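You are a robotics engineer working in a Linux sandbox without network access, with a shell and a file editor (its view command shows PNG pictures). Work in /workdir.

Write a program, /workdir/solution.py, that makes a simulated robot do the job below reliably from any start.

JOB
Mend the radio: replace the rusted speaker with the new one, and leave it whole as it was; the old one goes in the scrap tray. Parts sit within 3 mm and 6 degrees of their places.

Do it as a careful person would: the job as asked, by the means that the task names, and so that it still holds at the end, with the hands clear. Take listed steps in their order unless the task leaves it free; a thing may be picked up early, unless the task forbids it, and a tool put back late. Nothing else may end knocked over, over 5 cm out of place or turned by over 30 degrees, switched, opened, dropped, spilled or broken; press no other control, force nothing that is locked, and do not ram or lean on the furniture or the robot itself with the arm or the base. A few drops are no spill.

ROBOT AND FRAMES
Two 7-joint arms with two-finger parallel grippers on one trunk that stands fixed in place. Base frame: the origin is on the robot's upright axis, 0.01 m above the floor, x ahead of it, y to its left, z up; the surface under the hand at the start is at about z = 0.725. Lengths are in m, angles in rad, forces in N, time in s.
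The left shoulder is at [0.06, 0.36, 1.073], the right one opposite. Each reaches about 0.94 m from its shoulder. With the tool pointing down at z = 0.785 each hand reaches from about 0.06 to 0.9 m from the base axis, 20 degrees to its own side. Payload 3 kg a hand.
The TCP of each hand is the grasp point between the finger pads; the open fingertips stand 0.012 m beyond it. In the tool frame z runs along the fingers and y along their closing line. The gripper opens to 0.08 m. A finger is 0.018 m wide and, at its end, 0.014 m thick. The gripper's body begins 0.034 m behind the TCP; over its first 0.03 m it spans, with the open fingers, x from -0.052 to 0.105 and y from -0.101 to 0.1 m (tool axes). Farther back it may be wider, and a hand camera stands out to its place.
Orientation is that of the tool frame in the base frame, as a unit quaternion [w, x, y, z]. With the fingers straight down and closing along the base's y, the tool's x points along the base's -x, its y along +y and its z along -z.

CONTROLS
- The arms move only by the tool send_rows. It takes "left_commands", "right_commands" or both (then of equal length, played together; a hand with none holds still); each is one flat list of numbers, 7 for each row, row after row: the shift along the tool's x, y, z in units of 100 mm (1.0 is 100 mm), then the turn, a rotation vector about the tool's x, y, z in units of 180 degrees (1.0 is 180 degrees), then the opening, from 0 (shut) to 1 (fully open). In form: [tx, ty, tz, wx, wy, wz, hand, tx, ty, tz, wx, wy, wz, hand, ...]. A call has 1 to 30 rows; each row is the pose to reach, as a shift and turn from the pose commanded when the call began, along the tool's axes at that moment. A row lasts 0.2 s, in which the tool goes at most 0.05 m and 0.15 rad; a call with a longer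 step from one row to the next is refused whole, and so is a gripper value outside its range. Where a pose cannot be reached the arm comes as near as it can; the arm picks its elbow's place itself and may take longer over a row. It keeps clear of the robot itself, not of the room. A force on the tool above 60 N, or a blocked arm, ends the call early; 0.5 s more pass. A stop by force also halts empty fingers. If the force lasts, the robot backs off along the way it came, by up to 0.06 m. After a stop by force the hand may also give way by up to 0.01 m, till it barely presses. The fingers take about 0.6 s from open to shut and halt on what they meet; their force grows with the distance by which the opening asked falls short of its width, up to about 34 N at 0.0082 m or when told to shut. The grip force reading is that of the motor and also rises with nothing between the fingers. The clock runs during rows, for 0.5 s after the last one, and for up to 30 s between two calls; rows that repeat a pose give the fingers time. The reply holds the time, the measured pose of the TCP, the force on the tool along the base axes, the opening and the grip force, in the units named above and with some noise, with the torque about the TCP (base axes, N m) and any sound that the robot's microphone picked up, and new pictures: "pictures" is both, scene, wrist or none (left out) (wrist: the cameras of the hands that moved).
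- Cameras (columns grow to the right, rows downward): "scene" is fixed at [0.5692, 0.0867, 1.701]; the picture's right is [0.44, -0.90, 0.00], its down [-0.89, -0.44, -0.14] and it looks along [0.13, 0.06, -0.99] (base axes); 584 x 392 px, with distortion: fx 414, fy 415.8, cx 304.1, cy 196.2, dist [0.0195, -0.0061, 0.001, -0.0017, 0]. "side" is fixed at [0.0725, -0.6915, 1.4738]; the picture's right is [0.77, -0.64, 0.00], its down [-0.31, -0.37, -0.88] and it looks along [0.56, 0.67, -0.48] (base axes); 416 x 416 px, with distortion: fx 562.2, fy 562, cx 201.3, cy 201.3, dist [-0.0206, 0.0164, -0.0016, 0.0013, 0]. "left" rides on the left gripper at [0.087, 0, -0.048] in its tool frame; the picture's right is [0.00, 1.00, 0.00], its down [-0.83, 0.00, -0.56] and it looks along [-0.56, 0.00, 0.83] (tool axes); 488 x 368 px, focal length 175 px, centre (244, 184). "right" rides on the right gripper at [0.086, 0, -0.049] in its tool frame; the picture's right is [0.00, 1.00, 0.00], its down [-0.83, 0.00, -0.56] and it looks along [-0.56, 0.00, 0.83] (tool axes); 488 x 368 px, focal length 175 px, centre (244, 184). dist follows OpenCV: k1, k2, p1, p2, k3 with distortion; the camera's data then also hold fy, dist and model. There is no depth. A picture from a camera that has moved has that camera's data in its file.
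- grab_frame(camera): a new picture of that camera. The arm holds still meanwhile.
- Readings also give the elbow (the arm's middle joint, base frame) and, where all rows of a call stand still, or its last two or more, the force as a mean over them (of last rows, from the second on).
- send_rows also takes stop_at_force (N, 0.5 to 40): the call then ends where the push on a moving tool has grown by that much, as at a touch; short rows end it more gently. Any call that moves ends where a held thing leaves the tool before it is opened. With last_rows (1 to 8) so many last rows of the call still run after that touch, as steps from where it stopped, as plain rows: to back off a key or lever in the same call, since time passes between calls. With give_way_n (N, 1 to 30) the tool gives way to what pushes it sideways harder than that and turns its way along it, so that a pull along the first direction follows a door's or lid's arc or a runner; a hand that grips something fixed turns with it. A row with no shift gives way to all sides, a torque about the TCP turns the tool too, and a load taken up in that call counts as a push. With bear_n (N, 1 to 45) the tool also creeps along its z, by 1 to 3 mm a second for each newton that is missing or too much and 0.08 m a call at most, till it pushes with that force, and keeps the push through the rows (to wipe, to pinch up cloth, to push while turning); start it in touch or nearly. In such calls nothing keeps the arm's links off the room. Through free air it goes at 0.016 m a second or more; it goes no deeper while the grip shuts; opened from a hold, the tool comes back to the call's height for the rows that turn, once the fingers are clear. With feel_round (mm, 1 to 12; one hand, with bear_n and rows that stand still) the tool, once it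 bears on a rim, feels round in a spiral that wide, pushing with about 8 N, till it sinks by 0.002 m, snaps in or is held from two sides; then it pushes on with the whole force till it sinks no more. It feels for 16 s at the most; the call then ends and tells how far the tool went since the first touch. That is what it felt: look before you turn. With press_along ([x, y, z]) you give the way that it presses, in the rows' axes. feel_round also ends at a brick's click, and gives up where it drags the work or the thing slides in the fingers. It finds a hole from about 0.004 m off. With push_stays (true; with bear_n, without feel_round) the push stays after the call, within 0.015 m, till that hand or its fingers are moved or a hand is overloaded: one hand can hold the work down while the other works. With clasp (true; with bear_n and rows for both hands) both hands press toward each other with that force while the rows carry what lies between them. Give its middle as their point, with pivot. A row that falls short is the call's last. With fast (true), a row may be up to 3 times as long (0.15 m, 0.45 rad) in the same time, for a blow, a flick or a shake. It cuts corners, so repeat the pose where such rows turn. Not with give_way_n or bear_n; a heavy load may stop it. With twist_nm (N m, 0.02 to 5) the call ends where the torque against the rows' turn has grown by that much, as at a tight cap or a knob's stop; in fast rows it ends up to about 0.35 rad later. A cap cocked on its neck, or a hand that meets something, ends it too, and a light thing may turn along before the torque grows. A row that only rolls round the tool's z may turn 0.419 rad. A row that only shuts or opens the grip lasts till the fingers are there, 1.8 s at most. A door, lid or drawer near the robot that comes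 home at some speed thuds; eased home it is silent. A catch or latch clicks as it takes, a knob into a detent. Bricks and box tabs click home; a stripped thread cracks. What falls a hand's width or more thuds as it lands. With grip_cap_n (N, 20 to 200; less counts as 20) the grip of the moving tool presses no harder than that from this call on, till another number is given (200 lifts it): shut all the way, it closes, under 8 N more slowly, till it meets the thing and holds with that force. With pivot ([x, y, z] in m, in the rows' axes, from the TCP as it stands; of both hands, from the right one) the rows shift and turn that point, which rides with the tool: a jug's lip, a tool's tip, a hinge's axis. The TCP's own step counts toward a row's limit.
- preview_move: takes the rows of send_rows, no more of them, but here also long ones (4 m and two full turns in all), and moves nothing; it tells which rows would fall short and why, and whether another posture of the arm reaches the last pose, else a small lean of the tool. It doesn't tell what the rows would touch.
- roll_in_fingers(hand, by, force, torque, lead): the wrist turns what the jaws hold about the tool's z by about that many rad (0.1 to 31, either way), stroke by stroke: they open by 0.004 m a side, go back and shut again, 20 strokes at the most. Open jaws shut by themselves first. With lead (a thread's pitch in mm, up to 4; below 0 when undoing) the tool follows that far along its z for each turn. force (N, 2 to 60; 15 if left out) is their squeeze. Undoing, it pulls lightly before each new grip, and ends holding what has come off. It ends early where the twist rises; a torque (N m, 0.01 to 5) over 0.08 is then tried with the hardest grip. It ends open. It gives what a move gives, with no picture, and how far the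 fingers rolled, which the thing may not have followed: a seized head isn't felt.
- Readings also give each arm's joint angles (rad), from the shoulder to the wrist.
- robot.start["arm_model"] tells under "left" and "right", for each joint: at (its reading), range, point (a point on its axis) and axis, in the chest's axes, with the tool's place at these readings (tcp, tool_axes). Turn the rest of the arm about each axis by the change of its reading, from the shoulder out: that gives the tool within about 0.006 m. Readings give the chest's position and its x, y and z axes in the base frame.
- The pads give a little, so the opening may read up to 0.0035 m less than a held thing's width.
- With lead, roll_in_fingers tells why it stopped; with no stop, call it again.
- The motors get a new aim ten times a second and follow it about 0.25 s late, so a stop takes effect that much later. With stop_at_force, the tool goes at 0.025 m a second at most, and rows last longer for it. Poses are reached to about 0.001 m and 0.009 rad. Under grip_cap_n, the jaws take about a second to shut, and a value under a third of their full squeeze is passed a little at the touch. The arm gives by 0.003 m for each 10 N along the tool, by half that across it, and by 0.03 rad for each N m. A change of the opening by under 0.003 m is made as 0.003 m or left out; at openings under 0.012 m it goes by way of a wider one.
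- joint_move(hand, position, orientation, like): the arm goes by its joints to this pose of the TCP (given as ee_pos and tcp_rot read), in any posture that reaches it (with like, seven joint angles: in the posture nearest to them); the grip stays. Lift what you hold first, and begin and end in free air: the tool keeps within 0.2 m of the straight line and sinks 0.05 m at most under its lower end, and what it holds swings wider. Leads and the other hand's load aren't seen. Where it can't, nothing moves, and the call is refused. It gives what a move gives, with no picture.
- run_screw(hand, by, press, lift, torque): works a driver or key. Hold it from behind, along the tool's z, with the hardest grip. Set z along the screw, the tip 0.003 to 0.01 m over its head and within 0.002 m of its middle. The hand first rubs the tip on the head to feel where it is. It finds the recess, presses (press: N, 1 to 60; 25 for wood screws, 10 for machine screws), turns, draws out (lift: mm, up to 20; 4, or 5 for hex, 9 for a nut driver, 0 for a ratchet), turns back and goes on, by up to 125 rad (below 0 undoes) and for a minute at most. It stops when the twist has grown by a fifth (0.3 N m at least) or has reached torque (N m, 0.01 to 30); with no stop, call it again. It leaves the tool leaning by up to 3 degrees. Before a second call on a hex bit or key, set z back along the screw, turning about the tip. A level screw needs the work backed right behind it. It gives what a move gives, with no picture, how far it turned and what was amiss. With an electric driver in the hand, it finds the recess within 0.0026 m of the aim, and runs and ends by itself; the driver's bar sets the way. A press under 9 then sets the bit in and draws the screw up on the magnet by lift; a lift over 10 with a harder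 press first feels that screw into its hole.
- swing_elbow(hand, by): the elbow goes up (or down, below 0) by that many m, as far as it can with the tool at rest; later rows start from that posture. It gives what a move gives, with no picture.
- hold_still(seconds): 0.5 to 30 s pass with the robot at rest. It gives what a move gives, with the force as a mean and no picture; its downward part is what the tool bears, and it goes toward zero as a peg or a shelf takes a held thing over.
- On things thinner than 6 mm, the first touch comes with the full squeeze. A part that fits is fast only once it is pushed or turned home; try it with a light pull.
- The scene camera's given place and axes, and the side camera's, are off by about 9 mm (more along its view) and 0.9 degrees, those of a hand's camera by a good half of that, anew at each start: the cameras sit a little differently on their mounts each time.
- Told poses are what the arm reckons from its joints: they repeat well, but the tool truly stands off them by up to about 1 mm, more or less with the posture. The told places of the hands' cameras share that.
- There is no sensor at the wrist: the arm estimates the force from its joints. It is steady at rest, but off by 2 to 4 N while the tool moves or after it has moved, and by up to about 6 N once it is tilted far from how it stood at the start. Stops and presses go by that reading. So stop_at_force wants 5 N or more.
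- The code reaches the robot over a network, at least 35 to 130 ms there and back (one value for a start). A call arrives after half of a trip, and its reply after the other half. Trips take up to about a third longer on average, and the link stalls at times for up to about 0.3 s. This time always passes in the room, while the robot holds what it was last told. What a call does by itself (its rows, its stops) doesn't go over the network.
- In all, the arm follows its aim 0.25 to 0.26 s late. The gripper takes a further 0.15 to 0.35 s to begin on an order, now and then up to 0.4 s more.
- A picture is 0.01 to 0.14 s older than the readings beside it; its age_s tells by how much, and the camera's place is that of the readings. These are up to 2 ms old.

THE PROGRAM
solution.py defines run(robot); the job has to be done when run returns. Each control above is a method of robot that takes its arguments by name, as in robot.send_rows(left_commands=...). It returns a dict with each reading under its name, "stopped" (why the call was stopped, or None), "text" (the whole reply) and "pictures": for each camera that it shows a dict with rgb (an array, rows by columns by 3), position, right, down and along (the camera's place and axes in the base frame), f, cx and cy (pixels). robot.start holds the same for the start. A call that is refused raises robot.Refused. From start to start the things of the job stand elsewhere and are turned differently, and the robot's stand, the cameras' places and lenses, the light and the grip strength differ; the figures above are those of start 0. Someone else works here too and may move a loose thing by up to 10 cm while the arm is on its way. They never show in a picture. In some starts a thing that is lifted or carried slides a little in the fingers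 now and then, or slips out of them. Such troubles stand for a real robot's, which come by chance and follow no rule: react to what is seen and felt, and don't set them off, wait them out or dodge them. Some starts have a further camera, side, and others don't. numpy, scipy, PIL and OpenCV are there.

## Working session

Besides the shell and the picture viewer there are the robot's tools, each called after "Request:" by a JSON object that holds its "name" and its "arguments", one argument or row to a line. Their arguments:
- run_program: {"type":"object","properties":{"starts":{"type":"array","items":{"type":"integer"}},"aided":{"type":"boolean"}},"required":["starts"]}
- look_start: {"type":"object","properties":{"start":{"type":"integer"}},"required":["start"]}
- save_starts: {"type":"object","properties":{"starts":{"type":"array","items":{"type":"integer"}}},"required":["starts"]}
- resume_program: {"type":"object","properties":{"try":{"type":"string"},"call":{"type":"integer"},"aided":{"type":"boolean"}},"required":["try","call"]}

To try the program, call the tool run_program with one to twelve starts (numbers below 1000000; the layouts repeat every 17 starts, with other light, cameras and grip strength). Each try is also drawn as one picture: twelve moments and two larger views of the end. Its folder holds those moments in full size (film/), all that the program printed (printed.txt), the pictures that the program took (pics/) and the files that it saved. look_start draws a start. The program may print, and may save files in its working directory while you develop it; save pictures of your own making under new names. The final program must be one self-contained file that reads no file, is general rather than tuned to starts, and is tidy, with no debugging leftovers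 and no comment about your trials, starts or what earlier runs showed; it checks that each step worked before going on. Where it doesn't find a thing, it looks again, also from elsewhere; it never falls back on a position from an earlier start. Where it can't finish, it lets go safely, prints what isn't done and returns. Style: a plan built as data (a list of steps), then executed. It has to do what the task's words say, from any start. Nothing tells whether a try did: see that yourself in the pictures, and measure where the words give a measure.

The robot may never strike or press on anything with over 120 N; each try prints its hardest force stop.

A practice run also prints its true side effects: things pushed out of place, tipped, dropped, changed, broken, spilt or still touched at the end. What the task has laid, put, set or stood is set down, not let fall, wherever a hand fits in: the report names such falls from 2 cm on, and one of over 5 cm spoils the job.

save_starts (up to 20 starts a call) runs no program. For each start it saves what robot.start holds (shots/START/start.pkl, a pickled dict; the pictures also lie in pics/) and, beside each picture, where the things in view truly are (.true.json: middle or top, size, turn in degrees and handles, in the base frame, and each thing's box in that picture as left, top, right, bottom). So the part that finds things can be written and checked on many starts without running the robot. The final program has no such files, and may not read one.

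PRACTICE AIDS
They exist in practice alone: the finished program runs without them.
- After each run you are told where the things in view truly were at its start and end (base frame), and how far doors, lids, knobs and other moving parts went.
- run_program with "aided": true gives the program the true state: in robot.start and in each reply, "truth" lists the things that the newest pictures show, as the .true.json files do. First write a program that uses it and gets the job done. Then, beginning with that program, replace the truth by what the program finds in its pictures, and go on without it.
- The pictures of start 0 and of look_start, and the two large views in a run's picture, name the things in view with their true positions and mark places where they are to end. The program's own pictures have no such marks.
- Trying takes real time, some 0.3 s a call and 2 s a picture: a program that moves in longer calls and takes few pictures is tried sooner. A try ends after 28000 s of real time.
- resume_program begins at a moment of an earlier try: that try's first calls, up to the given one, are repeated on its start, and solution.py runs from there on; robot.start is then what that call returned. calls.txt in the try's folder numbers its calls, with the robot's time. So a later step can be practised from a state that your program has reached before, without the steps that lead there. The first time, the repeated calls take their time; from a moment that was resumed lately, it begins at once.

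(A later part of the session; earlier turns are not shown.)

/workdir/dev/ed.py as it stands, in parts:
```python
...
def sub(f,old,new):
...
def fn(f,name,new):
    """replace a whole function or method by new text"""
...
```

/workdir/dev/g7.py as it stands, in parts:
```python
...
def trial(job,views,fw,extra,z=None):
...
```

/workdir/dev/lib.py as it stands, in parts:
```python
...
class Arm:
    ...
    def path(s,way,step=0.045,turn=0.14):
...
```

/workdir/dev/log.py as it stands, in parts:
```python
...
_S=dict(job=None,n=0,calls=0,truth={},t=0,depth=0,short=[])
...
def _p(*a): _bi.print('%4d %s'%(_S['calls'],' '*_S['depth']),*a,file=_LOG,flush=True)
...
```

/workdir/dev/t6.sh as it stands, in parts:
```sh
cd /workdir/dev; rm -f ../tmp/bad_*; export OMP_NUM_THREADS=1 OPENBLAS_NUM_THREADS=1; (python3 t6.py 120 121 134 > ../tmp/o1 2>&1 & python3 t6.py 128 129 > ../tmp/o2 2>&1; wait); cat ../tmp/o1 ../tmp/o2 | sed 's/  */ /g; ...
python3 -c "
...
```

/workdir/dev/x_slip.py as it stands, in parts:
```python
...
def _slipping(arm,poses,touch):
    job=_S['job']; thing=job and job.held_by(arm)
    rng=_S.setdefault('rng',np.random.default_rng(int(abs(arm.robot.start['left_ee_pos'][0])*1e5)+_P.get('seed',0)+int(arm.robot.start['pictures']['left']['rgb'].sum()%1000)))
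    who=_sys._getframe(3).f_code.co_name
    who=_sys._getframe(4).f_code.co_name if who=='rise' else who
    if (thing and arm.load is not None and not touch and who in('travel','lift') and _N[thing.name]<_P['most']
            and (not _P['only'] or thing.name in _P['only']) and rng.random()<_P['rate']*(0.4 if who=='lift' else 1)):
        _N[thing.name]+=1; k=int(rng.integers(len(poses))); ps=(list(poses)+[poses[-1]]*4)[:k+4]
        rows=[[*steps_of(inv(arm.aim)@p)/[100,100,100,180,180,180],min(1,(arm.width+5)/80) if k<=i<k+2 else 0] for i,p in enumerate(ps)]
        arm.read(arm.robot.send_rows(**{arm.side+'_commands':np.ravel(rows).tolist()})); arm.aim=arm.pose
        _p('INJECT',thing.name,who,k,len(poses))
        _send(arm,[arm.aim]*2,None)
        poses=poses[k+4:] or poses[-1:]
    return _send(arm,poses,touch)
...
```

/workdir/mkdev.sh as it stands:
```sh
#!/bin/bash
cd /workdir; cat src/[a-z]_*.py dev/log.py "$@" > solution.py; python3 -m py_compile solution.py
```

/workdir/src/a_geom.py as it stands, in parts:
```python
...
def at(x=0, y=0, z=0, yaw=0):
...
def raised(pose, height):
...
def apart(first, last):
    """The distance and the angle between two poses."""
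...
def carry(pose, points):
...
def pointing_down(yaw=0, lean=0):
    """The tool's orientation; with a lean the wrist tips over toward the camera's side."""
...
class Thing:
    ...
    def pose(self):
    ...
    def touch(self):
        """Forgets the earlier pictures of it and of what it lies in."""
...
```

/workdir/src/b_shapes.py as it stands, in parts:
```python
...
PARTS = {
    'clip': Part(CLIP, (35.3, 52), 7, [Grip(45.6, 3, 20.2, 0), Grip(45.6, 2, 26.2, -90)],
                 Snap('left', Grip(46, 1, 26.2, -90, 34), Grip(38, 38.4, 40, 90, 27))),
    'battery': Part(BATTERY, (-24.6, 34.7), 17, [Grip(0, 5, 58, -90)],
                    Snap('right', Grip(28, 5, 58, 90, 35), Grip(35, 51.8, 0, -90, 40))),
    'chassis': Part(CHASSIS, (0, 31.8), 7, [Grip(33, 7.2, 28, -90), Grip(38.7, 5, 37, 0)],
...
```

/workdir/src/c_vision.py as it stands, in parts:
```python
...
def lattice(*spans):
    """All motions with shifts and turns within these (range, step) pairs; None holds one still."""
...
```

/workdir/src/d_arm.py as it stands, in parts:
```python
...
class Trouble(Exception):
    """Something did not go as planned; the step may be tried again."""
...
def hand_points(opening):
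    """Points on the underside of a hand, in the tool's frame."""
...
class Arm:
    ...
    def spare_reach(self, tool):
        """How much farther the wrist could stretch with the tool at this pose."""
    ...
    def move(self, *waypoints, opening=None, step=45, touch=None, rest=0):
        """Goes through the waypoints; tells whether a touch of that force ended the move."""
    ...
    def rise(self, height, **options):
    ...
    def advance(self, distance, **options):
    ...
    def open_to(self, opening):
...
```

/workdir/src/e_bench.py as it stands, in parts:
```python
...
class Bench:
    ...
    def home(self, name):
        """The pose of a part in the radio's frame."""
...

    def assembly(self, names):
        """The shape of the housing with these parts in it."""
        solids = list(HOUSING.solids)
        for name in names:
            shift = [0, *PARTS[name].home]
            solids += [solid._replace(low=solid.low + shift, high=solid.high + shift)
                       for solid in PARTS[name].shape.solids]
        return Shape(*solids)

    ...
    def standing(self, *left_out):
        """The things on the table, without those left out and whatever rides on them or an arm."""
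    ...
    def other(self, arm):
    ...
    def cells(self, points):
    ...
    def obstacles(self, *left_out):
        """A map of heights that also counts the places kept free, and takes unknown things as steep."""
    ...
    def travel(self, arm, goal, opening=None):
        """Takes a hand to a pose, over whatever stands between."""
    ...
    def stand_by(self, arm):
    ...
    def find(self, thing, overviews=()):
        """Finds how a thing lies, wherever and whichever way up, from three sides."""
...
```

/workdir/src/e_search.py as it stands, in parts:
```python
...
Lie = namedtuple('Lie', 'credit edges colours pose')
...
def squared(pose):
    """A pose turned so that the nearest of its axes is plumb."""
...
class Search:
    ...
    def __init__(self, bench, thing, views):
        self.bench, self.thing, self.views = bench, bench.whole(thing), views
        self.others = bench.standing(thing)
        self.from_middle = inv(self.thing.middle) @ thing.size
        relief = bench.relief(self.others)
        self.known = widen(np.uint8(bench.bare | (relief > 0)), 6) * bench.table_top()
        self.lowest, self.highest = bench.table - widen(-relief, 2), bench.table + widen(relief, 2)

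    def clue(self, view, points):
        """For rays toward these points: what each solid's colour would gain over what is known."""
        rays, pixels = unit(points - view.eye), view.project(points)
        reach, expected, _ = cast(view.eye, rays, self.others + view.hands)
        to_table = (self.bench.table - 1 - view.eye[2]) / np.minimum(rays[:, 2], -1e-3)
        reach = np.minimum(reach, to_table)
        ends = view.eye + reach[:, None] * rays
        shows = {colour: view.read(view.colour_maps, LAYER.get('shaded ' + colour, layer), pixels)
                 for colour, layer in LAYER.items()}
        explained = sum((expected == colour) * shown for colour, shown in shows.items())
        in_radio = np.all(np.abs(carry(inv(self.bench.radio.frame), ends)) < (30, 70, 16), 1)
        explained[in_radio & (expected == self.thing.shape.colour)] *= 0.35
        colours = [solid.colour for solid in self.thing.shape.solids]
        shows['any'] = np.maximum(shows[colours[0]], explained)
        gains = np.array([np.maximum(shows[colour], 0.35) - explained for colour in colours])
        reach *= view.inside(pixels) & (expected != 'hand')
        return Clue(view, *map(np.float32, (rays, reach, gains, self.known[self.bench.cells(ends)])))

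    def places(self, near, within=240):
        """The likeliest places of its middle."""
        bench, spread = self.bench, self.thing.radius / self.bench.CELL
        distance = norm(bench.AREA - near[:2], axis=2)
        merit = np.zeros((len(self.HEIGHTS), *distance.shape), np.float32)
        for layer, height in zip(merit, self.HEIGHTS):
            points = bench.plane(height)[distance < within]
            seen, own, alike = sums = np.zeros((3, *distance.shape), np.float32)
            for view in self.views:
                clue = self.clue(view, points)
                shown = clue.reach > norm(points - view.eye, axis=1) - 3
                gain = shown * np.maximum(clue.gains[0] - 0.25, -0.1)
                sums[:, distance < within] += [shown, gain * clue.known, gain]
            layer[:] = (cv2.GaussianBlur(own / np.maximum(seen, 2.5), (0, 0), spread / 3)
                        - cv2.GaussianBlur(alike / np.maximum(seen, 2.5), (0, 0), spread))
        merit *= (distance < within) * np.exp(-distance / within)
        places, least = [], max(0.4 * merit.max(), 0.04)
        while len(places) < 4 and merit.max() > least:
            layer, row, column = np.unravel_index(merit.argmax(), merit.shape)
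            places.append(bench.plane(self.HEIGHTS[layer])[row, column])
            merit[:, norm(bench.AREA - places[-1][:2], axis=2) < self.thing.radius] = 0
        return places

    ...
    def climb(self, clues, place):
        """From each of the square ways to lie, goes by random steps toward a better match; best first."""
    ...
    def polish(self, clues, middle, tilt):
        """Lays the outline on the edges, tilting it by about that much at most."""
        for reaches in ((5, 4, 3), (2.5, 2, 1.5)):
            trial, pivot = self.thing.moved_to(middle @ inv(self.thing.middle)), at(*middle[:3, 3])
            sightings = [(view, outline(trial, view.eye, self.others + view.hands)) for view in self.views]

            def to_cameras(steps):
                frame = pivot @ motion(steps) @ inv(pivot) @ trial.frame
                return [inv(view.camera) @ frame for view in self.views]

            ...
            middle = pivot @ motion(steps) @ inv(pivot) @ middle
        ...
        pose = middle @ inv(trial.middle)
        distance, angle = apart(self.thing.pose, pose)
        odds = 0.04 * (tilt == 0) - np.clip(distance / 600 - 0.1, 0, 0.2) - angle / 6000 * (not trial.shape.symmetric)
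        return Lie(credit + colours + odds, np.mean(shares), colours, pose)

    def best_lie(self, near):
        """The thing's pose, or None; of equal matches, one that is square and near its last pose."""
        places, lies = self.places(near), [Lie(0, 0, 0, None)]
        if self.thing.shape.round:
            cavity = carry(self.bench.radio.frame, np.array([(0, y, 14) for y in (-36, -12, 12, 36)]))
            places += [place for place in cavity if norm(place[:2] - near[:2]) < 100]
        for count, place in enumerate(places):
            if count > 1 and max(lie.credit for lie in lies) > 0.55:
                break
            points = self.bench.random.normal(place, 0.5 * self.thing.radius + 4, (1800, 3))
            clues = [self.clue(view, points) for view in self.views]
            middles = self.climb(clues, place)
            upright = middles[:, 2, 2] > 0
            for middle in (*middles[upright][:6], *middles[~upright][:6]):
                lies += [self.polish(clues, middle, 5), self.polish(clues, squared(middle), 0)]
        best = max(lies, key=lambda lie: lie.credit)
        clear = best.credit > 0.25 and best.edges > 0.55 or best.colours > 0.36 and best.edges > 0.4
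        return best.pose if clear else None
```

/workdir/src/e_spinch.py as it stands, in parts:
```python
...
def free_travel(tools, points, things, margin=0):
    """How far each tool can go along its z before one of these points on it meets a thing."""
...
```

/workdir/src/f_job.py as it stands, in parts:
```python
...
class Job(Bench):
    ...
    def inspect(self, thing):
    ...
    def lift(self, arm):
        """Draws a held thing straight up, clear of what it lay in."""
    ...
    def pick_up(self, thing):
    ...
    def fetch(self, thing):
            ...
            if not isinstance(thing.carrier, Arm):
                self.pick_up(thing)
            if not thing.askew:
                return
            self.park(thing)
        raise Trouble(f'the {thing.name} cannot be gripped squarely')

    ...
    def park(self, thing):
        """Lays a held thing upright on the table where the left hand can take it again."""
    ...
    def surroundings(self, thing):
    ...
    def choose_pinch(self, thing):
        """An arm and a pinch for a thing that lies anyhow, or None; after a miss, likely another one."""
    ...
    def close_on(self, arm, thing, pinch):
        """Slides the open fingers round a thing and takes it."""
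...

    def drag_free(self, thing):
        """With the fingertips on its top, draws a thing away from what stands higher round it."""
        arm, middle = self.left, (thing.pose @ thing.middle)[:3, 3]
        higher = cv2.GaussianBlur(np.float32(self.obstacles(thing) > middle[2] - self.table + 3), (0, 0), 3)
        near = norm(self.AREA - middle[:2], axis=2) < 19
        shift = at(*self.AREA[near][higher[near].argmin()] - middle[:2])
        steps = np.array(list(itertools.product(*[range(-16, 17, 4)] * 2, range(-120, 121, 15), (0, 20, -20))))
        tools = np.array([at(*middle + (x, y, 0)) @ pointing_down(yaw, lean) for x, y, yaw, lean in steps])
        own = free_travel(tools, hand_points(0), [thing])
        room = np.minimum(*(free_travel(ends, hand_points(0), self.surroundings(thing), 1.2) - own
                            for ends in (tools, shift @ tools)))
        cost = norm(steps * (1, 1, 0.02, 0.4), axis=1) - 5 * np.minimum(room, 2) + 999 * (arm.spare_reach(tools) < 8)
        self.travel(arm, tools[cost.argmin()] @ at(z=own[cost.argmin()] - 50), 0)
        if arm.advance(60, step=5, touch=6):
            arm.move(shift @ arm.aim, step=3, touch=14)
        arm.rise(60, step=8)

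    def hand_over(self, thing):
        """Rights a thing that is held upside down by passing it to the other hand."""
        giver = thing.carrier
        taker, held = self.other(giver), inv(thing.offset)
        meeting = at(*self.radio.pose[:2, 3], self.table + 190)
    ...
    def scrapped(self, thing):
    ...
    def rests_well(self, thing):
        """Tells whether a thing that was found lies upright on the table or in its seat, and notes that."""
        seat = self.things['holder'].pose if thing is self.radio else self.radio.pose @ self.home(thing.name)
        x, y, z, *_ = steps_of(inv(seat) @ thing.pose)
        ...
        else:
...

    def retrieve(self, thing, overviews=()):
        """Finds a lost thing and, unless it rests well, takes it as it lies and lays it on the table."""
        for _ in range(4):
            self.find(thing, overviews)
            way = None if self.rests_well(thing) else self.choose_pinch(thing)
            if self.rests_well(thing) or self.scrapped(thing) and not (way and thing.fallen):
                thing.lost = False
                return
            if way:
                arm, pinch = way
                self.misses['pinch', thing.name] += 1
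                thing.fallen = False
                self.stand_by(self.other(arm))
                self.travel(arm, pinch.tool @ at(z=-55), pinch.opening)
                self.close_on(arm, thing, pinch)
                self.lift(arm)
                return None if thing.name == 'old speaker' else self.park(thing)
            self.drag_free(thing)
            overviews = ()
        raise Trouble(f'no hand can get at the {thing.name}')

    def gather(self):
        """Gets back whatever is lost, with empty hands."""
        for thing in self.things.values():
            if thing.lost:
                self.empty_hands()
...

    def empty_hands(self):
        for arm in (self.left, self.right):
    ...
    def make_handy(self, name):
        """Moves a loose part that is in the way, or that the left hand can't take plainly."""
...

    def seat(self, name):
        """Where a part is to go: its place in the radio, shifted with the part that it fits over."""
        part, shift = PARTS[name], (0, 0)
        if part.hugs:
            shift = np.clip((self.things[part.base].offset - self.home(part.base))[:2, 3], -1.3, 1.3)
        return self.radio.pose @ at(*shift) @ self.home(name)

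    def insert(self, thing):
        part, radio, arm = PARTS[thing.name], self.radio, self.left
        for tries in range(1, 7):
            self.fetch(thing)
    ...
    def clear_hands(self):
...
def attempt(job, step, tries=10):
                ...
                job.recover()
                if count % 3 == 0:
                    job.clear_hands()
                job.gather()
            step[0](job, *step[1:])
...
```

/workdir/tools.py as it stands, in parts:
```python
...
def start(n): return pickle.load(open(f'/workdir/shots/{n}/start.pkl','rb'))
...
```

```bash
cd /workdir && cat dev/x_drop.py dev/restore.py; cat dev/t6.py
```

```text
# ---- collect tumbled parts
_rng=np.random.default_rng(int(_tm.time()*1e3)%2**31)
def _tumble(job,thing):
    arm=thing.carrier; r=job.radio; n=thing.name
    inside=n in('ring','old speaker') or n=='new speaker'
    if n=='battery': xy=(_rng.uniform(-30,40),_rng.uniform(-150,-125))
    elif inside: xy=(_rng.uniform(-10,25),_rng.uniform(15,55) if n=='ring' else _rng.uniform(-50,10))
    else: xy={'clip':(_rng.uniform(0,40),_rng.uniform(120,170)),'chassis':(_rng.uniform(85,130),_rng.uniform(-40,40)),'can':(_rng.uniform(-10,20),_rng.uniform(100,130)),'board':(_rng.uniform(10,80),_rng.uniform(250,400))}[n]
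    pose=r.pose@at(*xy,_rng.uniform(55,75))
    job.travel(arm,pose@inv(thing.offset))
    lean=job.grips[arm].lean
    if _rng.random()<.65:
        k=_rng.uniform(-50,-20)-lean if lean else _rng.choice([-1,1])*_rng.uniform(25,45)
        try:
            arm.rise(40 if lean else 10); arm.move(arm.aim@motion([0,0,0,0,-k,0]))
        except Trouble: pass
    arm.open_to(80); where=thing.pose[:3,3].copy(); thing.put(level(thing.pose,job.table)); thing.lost=True
    arm.rise(80); where[2]=job.table+15
    for yaw,e in ((-55,62),(0,86),(55,62)): v=job.look_at(job.left,where,190,yaw,e)
    t=[x for k,x in _S['truth'].items() if k.endswith(_TN[n])]
    print('DROP',n,v.n,t and t[0].get('tilt'))
def drop(job,name):
    thing=job.things[name]
    if name in job.snapped: job.pull_off(thing)
    elif not isinstance(thing.carrier,Arm): job.pick_up(thing)
    _tumble(job,thing); job.places.pop(name,None)
PLAN=PLAN[:5]+[(drop,n) for n in STACK+['old speaker','new speaker']]
def _restore(job,s):
    job.table=s['table']; job.bare=np.unpackbits(s['bare'])[:job.bare.size].reshape(job.bare.shape)>0
    job.snapped=list(s['snapped']); job.places=dict(s['places'])
    for side,a in s['arms'].items():
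        arm=getattr(job,side); arm.pose,arm.aim,arm.width,arm.opening=a['pose'],a['aim'],a['width'],a['opening']
        arm.load=a.get('load')
        if a['lens']: arm.lens=Lens(a['lens']['mount']); vars(arm.lens).update(a['lens'])
    job.things={n:Thing(Shape(*[Solid(*x) for x in t['solids']]),t['offset'],t['scale'],n) for n,t in s['things'].items()}
    for n,t in s['things'].items():
        c=t['carrier']; job.things[n].carrier=c and (job.things[c] if c in job.things else getattr(job,c)); job.things[n].lost=t['lost']
        vars(job.things[n]).update(t.get('extra',{}))
    job.radio=job.things.get('radio'); job.tray=job.things.get('tray')
    for n,t in job.things.items():
        if n in PARTS: t.shape=PARTS[n].shape
        if n=='holder': t.shape=HOLDER
        if n=='radio': t.shape=job.assembly(job.snapped)
    return job
from drops import *
import time
LI=[]; _pol=Search.polish
def pol(*a): r=_pol(*a); LI.append(r); return r
Search.polish=pol
def f(p): return '(y%.0f t%.0f)'%(yaw_of(p),180-tilt_of(p))
if __name__=='__main__':
    prev={}
    for run,name,n in DROPS:
        if str(run[1]) not in sys.argv[1:]: continue
        job,_=moment(run,n); views=[moment(run,k)[1] for k in (n-2,n-1,n)]
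        for (r,k),p in prev.items():
            if r==run: job.things[k].put(p); job.things[k].lost=False
        thing=job.things[name]; t=true_of(views[1],name); c=np.array(t['centre'])*1000
        t0=time.time(); LI.clear(); s=Search(job,thing,views); ok=s.best_lie(thing.pose[:3,3]) is not None
        L=sorted(LI,key=lambda l:-l.credit); b=L[0]; pose=b.pose@thing.middle
        alt=next((o for o in L if o.pose[:3,2]@pose[:3,2]<0.9 or norm(o.pose[:3,3]-b.pose[:3,3])>6 or not thing.shape.round and name!='can' and o.pose[:3,1]@pose[:3,1]<0.9),Lie(0,0,0,np.eye(4)))
        print(run[1],name,'' if ok else 'NONE','c%.2f/%.2f e%.2f g%.2f'%(b[0],alt[0],b[1],b[2]),'d%.1f'%norm(pose[:3,3]-c),'t%.0f/%d'%(tilt_of(pose),t['tilt']),end=' | ')
        prev[run,name]=b.pose; thing.put(b.pose); t0=time.time()
        way=job.choose_pinch(thing)
        if way:
            arm,p=way; arm.pose=p.tool@at(z=p.depth); arm.width=p.width; thing.put(b.pose,arm); lie=laid(thing)
            print(arm.side[0],'%.0f'%p.cost,f(p.tool),'w%.0f o%.0f d%.1f'%p[2:],end=' ')
            if tilt_of(thing.offset)<180-FROM_BELOW:
                q=pinches(thing.moved_to(np.eye(4)),arm.hand(inv(thing.offset)),-100)[:1]; print('HO',[('%.0f'%p.cost,f(p.tool),'w%.0f o%.0f d%.1f'%p[2:]) for p in q],end=' ')
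            else: print('lie t%.0f z%.1f'%(tilt_of(lie),thing.moved_to(lie).points[:,2].min()),f(lie@inv(thing.offset)),end=' ')
            thing.put(b.pose)
        print('rests' if job.rests_well(thing) else '','%.0fs'%(time.time()-t0),flush=True)
        if norm(pose[:3,3]-c)>2.5 or abs(tilt_of(pose)-t['tilt'])>6:
            tr=thing.moved_to(b.pose); save('/workdir/tmp/bad_%d_%s.png'%(run[1],name[:3]),pack([overlay(v,[(inv(v.camera)@tr.frame,outline(tr,v.eye,job.others(thing)+v.hands))],3)[:250,:250] for v in views]))
```

```bash
cd /workdir && cat > tmp/e.py <<'E'
import sys; sys.path.insert(0,'/workdir/dev')
from ed import *
# seat to Bench
fn('f_job','seat','')
sub('e_bench','''    def assembly(self, names):''','''    def seat(self, name):
        """Where a thing belongs; a part that fits over another is shifted with that."""
        if name == 'radio':
            return self.things['holder'].pose
        part, shift = PARTS[name], (0, 0)
        if part.hugs and self.things[part.base].carrier is self.radio:
            shift = np.clip((self.things[part.base].offset - self.home(part.base))[:2, 3], -1.3, 1.3)
        return self.radio.pose @ at(*shift) @ self.home(name)

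    def assembly(self, names):''')
sub('f_job',"seat = self.things['holder'].pose if thing is self.radio else self.radio.pose @ self.home(thing.name)","seat = self.seat(thing.name)")
sub('e_search','''        self.others = bench.standing(thing)
''','''        self.others, self.seat = bench.standing(thing), bench.seat(thing.name)
''')
sub('e_search','''        colours = [solid.colour for solid in self.thing.shape.solids]
''','''        explained[(expected == 'silver') & (shows['grey'] == 1)] *= 0.35
        colours = [solid.colour for solid in self.thing.shape.solids]
''')
sub('e_search','''    def places(self, near, within=240):''','''    def clues_round(self, place):
        points = self.bench.random.normal(place, 0.5 * self.thing.radius + 4, (1800, 3))
        return [self.clue(view, points) for view in self.views]

    def places(self, near, within=240):''')
sub('e_search','''        distance, angle = apart(self.thing.pose, pose)
        odds = 0.04 * (tilt == 0) - np.clip(distance / 600 - 0.1, 0, 0.2) - angle / 6000 * (not trial.shape.symmetric)
''','''        distance, angle = apart(self.thing.pose, pose)
        odds = 0.04 * (tilt == 0) + 0.15 * (max(apart(self.seat, pose)) < 3)
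        odds -= np.clip(distance / 600 - 0.1, 0, 0.2) + angle / 6000 * (not trial.shape.symmetric)
''')
fn('e_search','best_lie','''
    def best_lie(self, near):
        """The thing's pose, or None; of equal matches, one that is seated, square or near its last pose."""
        places, lies = self.places(near), [Lie(0, 0, 0, None)]
        seated = self.seat @ self.thing.middle
        if norm(seated[:2, 3] - near[:2]) < 100:
            lies.append(self.polish(self.clues_round(seated[:3, 3]), seated, 0))
        if self.thing.shape.round:
            cavity = carry(self.bench.radio.frame, np.array([(0, y, 14) for y in (-36, -12, 12, 36)]))
            places += [place for place in cavity if norm(place[:2] - near[:2]) < 100]
        for count, place in enumerate(places):
            if count > 1 and max(lie.credit for lie in lies) > 0.55:
                break
            clues = self.clues_round(place)
            middles = self.climb(clues, place)
            upright = middles[:, 2, 2] > 0
            for middle in (*middles[upright][:6], *middles[~upright][:6]):
                lies += [self.polish(clues, middle, 5), self.polish(clues, squared(middle), 0)]
        best = max(lies, key=lambda lie: lie.credit)
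        by_edges = best.credit > 0.25 and best.edges > 0.55
        by_colours = best.colours > 0.36 and best.edges > (0.2 if self.thing.shape.round else 0.45)
        return best.pose if by_edges or by_colours else None
''')
fn('f_job','drag_free','''
    def drag_free(self, thing):
        """With the fingertips on its top, draws a thing away from what stands round it."""
        arm, middle = self.left, (thing.pose @ thing.middle)[:3, 3]
        free = self.table + self.obstacles(thing) < thing.points[:, 2].min() + 7
        shifts = lattice((20, 4), (20, 4), None, None, None, None)
        comfort = np.sqrt(np.minimum(self.room(free), 35))[self.cells(carry(shifts, thing.points))]
        shift = shifts[comfort.sum(1).argmax()]
        steps = np.array(list(itertools.product(*[range(-16, 17, 4)] * 2, range(-120, 121, 15), (0, 20, -20))))
        tools = np.array([at(*middle + (x, y, 0)) @ pointing_down(yaw, lean) for x, y, yaw, lean in steps])
        own = free_travel(tools, hand_points(0), [thing])
        room = np.minimum(*(free_travel(ends, hand_points(0), self.surroundings(thing), 1.2) - own
                            for ends in (tools, shift @ tools)))
        cost = norm(steps * (1, 1, 0.02, 0.4), axis=1) - 5 * np.minimum(room, 2) + 999 * (arm.spare_reach(tools) < 8)
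        self.travel(arm, tools[cost.argmin()] @ at(z=own[cost.argmin()] - 50), 0)
        if arm.advance(60, step=5, touch=6):
            pressing = raised(arm.aim, -2)
            arm.move(pressing, shift @ pressing, step=3, touch=18)
        arm.rise(60, step=8)
        self.radio.touch()
''')
fn('f_job','retrieve','''
    def retrieve(self, thing, overviews=()):
        """Finds a lost thing and, unless it rests well, takes it as it lies and lays it on the table."""
        for _ in range(5):
            self.find(thing, overviews)
            way, overviews = None if self.rests_well(thing) else self.choose_pinch(thing), ()
            if self.rests_well(thing) or self.scrapped(thing) and not (way and thing.fallen):
                thing.lost = False
                return
            if not way:
                self.drag_free(thing)
                continue
            arm, pinch = way
            self.misses['pinch', thing.name] += 1
            thing.fallen = False
            self.stand_by(self.other(arm))
            self.travel(arm, pinch.tool @ at(z=-55), pinch.opening)
            self.close_on(arm, thing, pinch)
            self.lift(arm)
            if thing.name == 'old speaker':
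                return
            thing.lost = True
            self.park(thing)
        raise Trouble(f'no hand can get at the {thing.name}')
''')
sub('f_job','''            self.pick_up(thing)
        if thing.carrier:
            self.park(thing)
        self.places.pop(name, None)
''','''            self.pick_up(thing)
        self.make_handy(name)
        self.places.pop(name, None)
''')
sub('f_job','''    def empty_hands(self):''','''    def take_stock(self):
        """Looks whether the radio and the parts on the table still lie where they were left."""
        self.empty_hands()
        self.clear_hands()
        for name in ('radio', *PARTS):
            thing = self.things.get(name)
            if thing and not (thing.carrier or thing.lost or self.scrapped(thing)):
                with suppress(Trouble):
                    self.inspect(thing)

    def empty_hands(self):''')
sub('f_job','''                if count % 3 == 0:
                    job.clear_hands()
''','''                if count % 3 == 0:
                    job.take_stock()
''')
E
python3 tmp/e.py && cd dev && python3 t8.py 37:122:30:batt 37:122:50:batt 37:122:61:batt 37:117:125:board 37:118:59:old 37:123:68:old 37:122:138:radio 37:118:25:clip 37:123:104:board 37:118:50:ring 37:122:38:batt
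```

```text
37:122:30:batt True c0.90 e0.90 g0.35 t0 ('d0.7', 0)
37:122:50:batt True c0.84 e0.90 g0.34 t0 ('d0.9', 0)
37:122:61:batt True c0.84 e0.91 g0.34 t0 ('d1.0', 0)
37:117:125:board True c0.42 e0.60 g0.30 t0 ('d1.5', 0)
37:118:59:old True c0.01 e0.30 g0.44 t0 ('d1.4', 0)
37:123:68:old False c0.19 e0.55 g0.28 t0 ('d0.8', 0)
37:122:138:radio False c0.08 e0.33 g0.39 t145 ('d87.6', 162)
37:118:25:clip True c0.75 e0.92 g0.26 t0 ('d1.4', 0)
37:123:104:board True c0.57 e0.81 g0.30 t0 ('d0.8', 0)
37:118:50:ring True c0.90 e0.94 g0.23 t0 ('d1.3', 0)
37:122:38:batt False c-0.06 e0.58 g0.23 t123 ('d282.1', 0)
```

```bash
cd /workdir && cat > tmp/e.py <<'E'
import sys; sys.path.insert(0,'/workdir/dev')
from ed import *
sub('e_search','best.credit > 0.25 and best.edges > 0.55','best.credit > 0.15 and best.edges > 0.5')
sub('dev/x_slip.py',"k=int(rng.integers(len(poses))); ps=(list(poses)+[poses[-1]]*4)[:k+4]","k=min(int(rng.integers(len(poses))),24); ps=(list(poses)+[poses[-1]]*6)[:k+6]")
sub('dev/x_slip.py',"if k<=i<k+2","if k<=i<k+4")
sub('dev/x_slip.py',"poses=poses[k+4:]","poses=poses[k+6:]")
E
python3 tmp/e.py; cat > dev/x_cavity.py <<'E'

# ---- practice only: lets small parts fall over the open radio or beside it
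_M=Counter(); _pick=Job.pick_up
def _dropping(job,thing):
    _pick(job,thing); arm=thing.carrier
    rng=_S.setdefault('rng2',np.random.default_rng(int(job.robot.start['pictures']['left']['rgb'].sum())))
    if thing.name in('ring','old speaker','new speaker','can') and not job.snapped and _M[thing.name,_S['step']]<1:
        _M[thing.name,_S['step']]+=1
        x,y=(rng.uniform(-35,15),rng.uniform(-60,60)) if rng.random()<.5 else (rng.uniform(-25,10),rng.uniform(-45,-10))
        job.travel(arm,job.radio.pose@at(x,y,52 if y<30 else 64)@inv(thing.offset)); _p('INJECT',thing.name,round(x),round(y))
        load=arm.load; arm.open_to(arm.width+6); arm.opening=0; arm.load=load; arm.move(arm.aim,rest=2)
Job.pick_up=_dropping
_att2=attempt
def attempt(job,step,*a): _S['step']=step; return _att2(job,step,5)
_print=print
def print(*a): (_p('!!',*a) if 'slipped' in str(a[0]) or str(a[0]).startswith(('still','lower_into')) else _print(*a))
E
./mkdev.sh dev/x_cavity.py
```

```text
(no output)
```

Request:
{"name": "run_program", "arguments": {
  "starts": [124,125,126,127],
  "aided": true
}}

```text
start 124: the program ran to its end; ended at 1060 s after 529 calls; force stops 0; side effects: mend case was pushed out of place; picture: runs/038_start124/film.png
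truly, at the start (base frame, m): new speaker middle [0.68, -0.02, 0.74], turned -125.0 degrees; radio chassis middle [0.784, 0.223, 0.783], turned -92.0 degrees; flat battery pack middle [0.783, 0.198, 0.785], turned -92.0 degrees; belt clip middle [0.785, 0.258, 0.799], turned -92.0 degrees; scrap tray top [0.693, 0.447, 0.737], turned -92.0 degrees; log book middle [0.588, -0.259, 0.742], turned -88.0 degrees; scrap tray middle [0.693, 0.447, 0.744], turned -92.0 degrees; radio housing middle [0.785, 0.276, 0.771], turned -92.0 degrees
truly, at the end (base frame, m): new speaker middle [0.68, -0.02, 0.74], turned -125.0 degrees; speaker retainer middle [0.573, -0.128, 0.738], turned 138.0 degrees; circuit board middle [0.725, 0.608, 0.738], turned -92.0 degrees; shield can middle [0.624, -0.088, 0.739], turned -92.0 degrees; radio chassis middle [0.62, 0.608, 0.743], turned -93.0 degrees; flat battery pack middle [0.597, 0.006, 0.742], turned -95.0 degrees; belt clip middle [0.588, 0.304, 0.739], turned -93.0 degrees; rusted speaker middle [0.773, 0.065, 0.747], turned -7.0 degrees; scrap tray top [0.693, 0.447, 0.737], turned -92.0 degrees; scrap tray middle [0.693, 0.447, 0.744], turned -92.0 degrees; yellow t-shirt middle [0.771, -0.396, 0.738], its own corners (two of the hem, then the upper outer ends) [[0.994, -0.127, 0.735], [0.973, -0.624, 0.735], [0.631, -0.758, 0.736], [0.932, -0.106, 0.736]], the middle of its top edge [0.901, -0.489, 0.739], 61% lying open; log book middle [0.588, -0.259, 0.742], turned -88.0 degrees; torch middle [0.772, -0.748, 0.777], turned -92.0 degrees; earpiece case middle [0.852, -0.741, 0.745], turned -92.0 degrees; radio housing middle [0.692, 0.087, 0.764], turned -16.0 degrees
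[218] DRAG ring
[228] DRAG ring
[238] DRAG ring
[248] DRAG ring
[258] DRAG ring
[262] take out ring: no hand can get at the ring
[269] DRAG ring
[279] DRAG ring
[289] DRAG ring
[299] DRAG ring
[309] DRAG ring
[313] take out ring: no hand can get at the ring
[335] DRAG ring
[345] DRAG ring
[355] DRAG ring
[365] DRAG ring
[386] take out ring: no hand can get at the ring
[414] scrap old speaker: the old speaker keeps moving
[435] scrap old speaker: the old speaker keeps moving
[458] scrap old speaker: the old speaker keeps moving
[500] scrap old speaker: the old speaker keeps moving
[526] scrap old speaker: the old speaker keeps moving
[529] Not done: scrap old speaker, put in new speaker, put in ring, put in board, put in can, put in chassis, put in battery, put in clip, radio to holder, 
calls 529 pics 146 sim 1060 real 855

start 125: the program ran to its end; ended at 1481 s after 761 calls; force stops 0; side effects: none; picture: runs/038_start125/film.png
truly, at the start (base frame, m): new speaker middle [0.673, 0.032, 0.736], turned -96.0 degrees; radio chassis middle [0.81, 0.239, 0.778], turned -91.0 degrees; flat battery pack middle [0.81, 0.215, 0.78], turned -91.0 degrees; belt clip middle [0.811, 0.274, 0.795], turned -91.0 degrees; scrap tray top [0.714, 0.461, 0.734], turned -91.0 degrees; log book middle [0.627, -0.248, 0.739], turned -87.0 degrees; scrap tray middle [0.714, 0.461, 0.74], turned -91.0 degrees; radio housing middle [0.81, 0.291, 0.767], turned -91.0 degrees
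truly, at the end (base frame, m): new speaker middle [0.811, 0.209, 0.747], turned -97.0 degrees; radio chassis middle [0.811, 0.239, 0.778], turned -91.0 degrees; flat battery pack middle [0.81, 0.215, 0.78], turned -91.0 degrees; belt clip middle [0.811, 0.274, 0.795], turned -91.0 degrees; rusted speaker middle [0.717, 0.462, 0.74], turned -97.0 degrees; scrap tray top [0.715, 0.46, 0.734], turned -91.0 degrees; scrap tray middle [0.715, 0.46, 0.74], turned -91.0 degrees; log book middle [0.627, -0.248, 0.739], turned -87.0 degrees; yellow t-shirt middle [0.814, -0.38, 0.734], its own corners (two of the hem, then the upper outer ends) [[1.03, -0.105, 0.731], [1.021, -0.603, 0.731], [0.683, -0.745, 0.733], [0.967, -0.086, 0.733]], the middle of its top edge [0.946, -0.47, 0.736], 61% lying open; radio housing middle [0.81, 0.291, 0.767], turned -91.0 degrees; torch middle [0.823, -0.732, 0.776], turned -91.0 degrees; earpiece case middle [0.903, -0.723, 0.742], turned -91.0 degrees
[211] HANDOVER can
[337] DRAG new speaker
[352] HANDOVER new speaker
[453] DRAG ring
[761] The radio is mended.
calls 761 pics 160 sim 1481 real 1182

start 126: the program ran to its end; ended at 812 s after 381 calls; force stops 0; side effects: mend case was pushed out of place; picture: runs/038_start126/film.png
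truly, at the start (base frame, m): new speaker middle [0.752, -0.012, 0.747], turned -73.0 degrees; radio chassis middle [0.812, 0.209, 0.792], turned -92.0 degrees; flat battery pack middle [0.811, 0.183, 0.793], turned -92.0 degrees; belt clip middle [0.813, 0.246, 0.809], turned -92.0 degrees; scrap tray top [0.719, 0.432, 0.744], turned -92.0 degrees; scrap tray middle [0.719, 0.432, 0.751], turned -92.0 degrees
truly, at the end (base frame, m): new speaker middle [0.636, -0.12, 0.747], turned -73.0 degrees; circuit board middle [0.673, 0.121, 0.764], turned -95.0 degrees; shield can middle [0.677, 0.073, 0.767], turned -83.0 degrees; radio chassis middle [0.652, 0.64, 0.75], turned -92.0 degrees; flat battery pack middle [0.716, -0.032, 0.749], turned -92.0 degrees; belt clip middle [0.628, 0.489, 0.746], turned -91.0 degrees; scrap tray top [0.719, 0.432, 0.744], turned -92.0 degrees; scrap tray middle [0.719, 0.432, 0.751], turned -92.0 degrees; log book middle [0.62, -0.275, 0.748], turned -88.0 degrees; yellow t-shirt middle [0.806, -0.41, 0.745], its own corners (two of the hem, then the upper outer ends) [[1.026, -0.139, 0.742], [1.009, -0.636, 0.742], [0.669, -0.773, 0.742], [0.963, -0.118, 0.742]], the middle of its top edge [0.936, -0.502, 0.746], 61% lying open; radio housing middle [0.676, 0.176, 0.771], turned -94.0 degrees; torch middle [0.809, -0.761, 0.788], turned -92.0 degrees; earpiece case middle [0.889, -0.754, 0.753], turned -92.0 degrees
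[205] DRAG can
[214] DRAG can
[223] DRAG can
[232] DRAG can
[244] take out can: the hand met something on its way to the can
[251] DRAG can
[260] DRAG can
[275] take out can: the fingers missed the can
[293] DRAG can
[302] DRAG can
[311] DRAG can
[320] DRAG can
[329] DRAG can
[332] take out can: no hand can get at the can
[339] DRAG can
[348] DRAG can
[357] DRAG can
[366] DRAG can
[375] DRAG can
[378] take out can: no hand can get at the can
[381] Not done: take out can, take out board, take out ring, scrap old speaker, put in new speaker, put in ring, put in board, put in can, put in chassis, p
calls 381 pics 91 sim 812 real 704

start 127: the program ran to its end; ended at 297 s after 161 calls; force stops 6, the hardest at 90 N; side effects: mend case was pushed out of place; picture: runs/038_start127/film.png
truly, at the start (base frame, m): new speaker middle [0.626, -0.054, 0.75], turned -77.0 degrees; radio chassis middle [0.793, 0.159, 0.793], turned -97.0 degrees; flat battery pack middle [0.79, 0.135, 0.794], turned -97.0 degrees; belt clip middle [0.797, 0.195, 0.809], turned -97.0 degrees; scrap tray top [0.719, 0.39, 0.747], turned -97.0 degrees; log book middle [0.562, -0.307, 0.752], turned -93.0 degrees; scrap tray middle [0.719, 0.39, 0.754], turned -97.0 degrees; radio housing middle [0.797, 0.212, 0.781], turned -97.0 degrees
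truly, at the end (base frame, m): new speaker middle [0.626, -0.054, 0.75], turned -77.0 degrees; circuit board middle [0.64, 0.128, 0.766], turned -96.0 degrees; shield can middle [0.623, 0.163, 0.778], turned -101.0 degrees; radio chassis middle [0.66, 0.561, 0.753], turned -97.0 degrees; flat battery pack middle [0.579, -0.143, 0.752], turned -97.0 degrees; belt clip middle [0.62, 0.361, 0.749], turned -96.0 degrees; scrap tray top [0.719, 0.39, 0.747], turned -97.0 degrees; yellow t-shirt middle [0.736, -0.457, 0.748], its own corners (two of the hem, then the upper outer ends) [[0.977, -0.205, 0.745], [0.92, -0.699, 0.745], [0.57, -0.807, 0.746], [0.916, -0.179, 0.746]], the middle of its top edge [0.858, -0.559, 0.749], 61% lying open; scrap tray middle [0.719, 0.39, 0.754], turned -97.0 degrees; log book middle [0.562, -0.307, 0.752], turned -93.0 degrees; radio housing middle [0.643, 0.182, 0.773], turned -96.0 degrees; torch middle [0.71, -0.808, 0.79], turned -97.0 degrees; earpiece case middle [0.791, -0.807, 0.755], turned -97.0 degrees
[147] take out can: stopped in row 2 (left hand): the force on the tool passed its limit at 78 N (the readings are from after the stop); the commanded pose 
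[149] take out can: stopped in row 2 (left hand): the force on the tool passed its limit at 71 N (the readings are from after the stop); the commanded pose 
[151] take out can: stopped in row 2 (left hand): the force on the tool passed its limit at 74 N (the readings are from after the stop); the commanded pose 
[153] take out can: stopped in row 2 (left hand): the force on the tool passed its limit at 90 N (the readings are from after the stop); the commanded pose 
[155] take out can: stopped in row 2 (left hand): the force on the tool passed its limit at 78 N (the readings are from after the stop); the commanded pose 
[161] Not done: take out can, take out board, take out ring, scrap old speaker, put in new speaker, put in ring, put in board, put in can, put in chassis, p
calls 161 pics 29 sim 297 real 257
```

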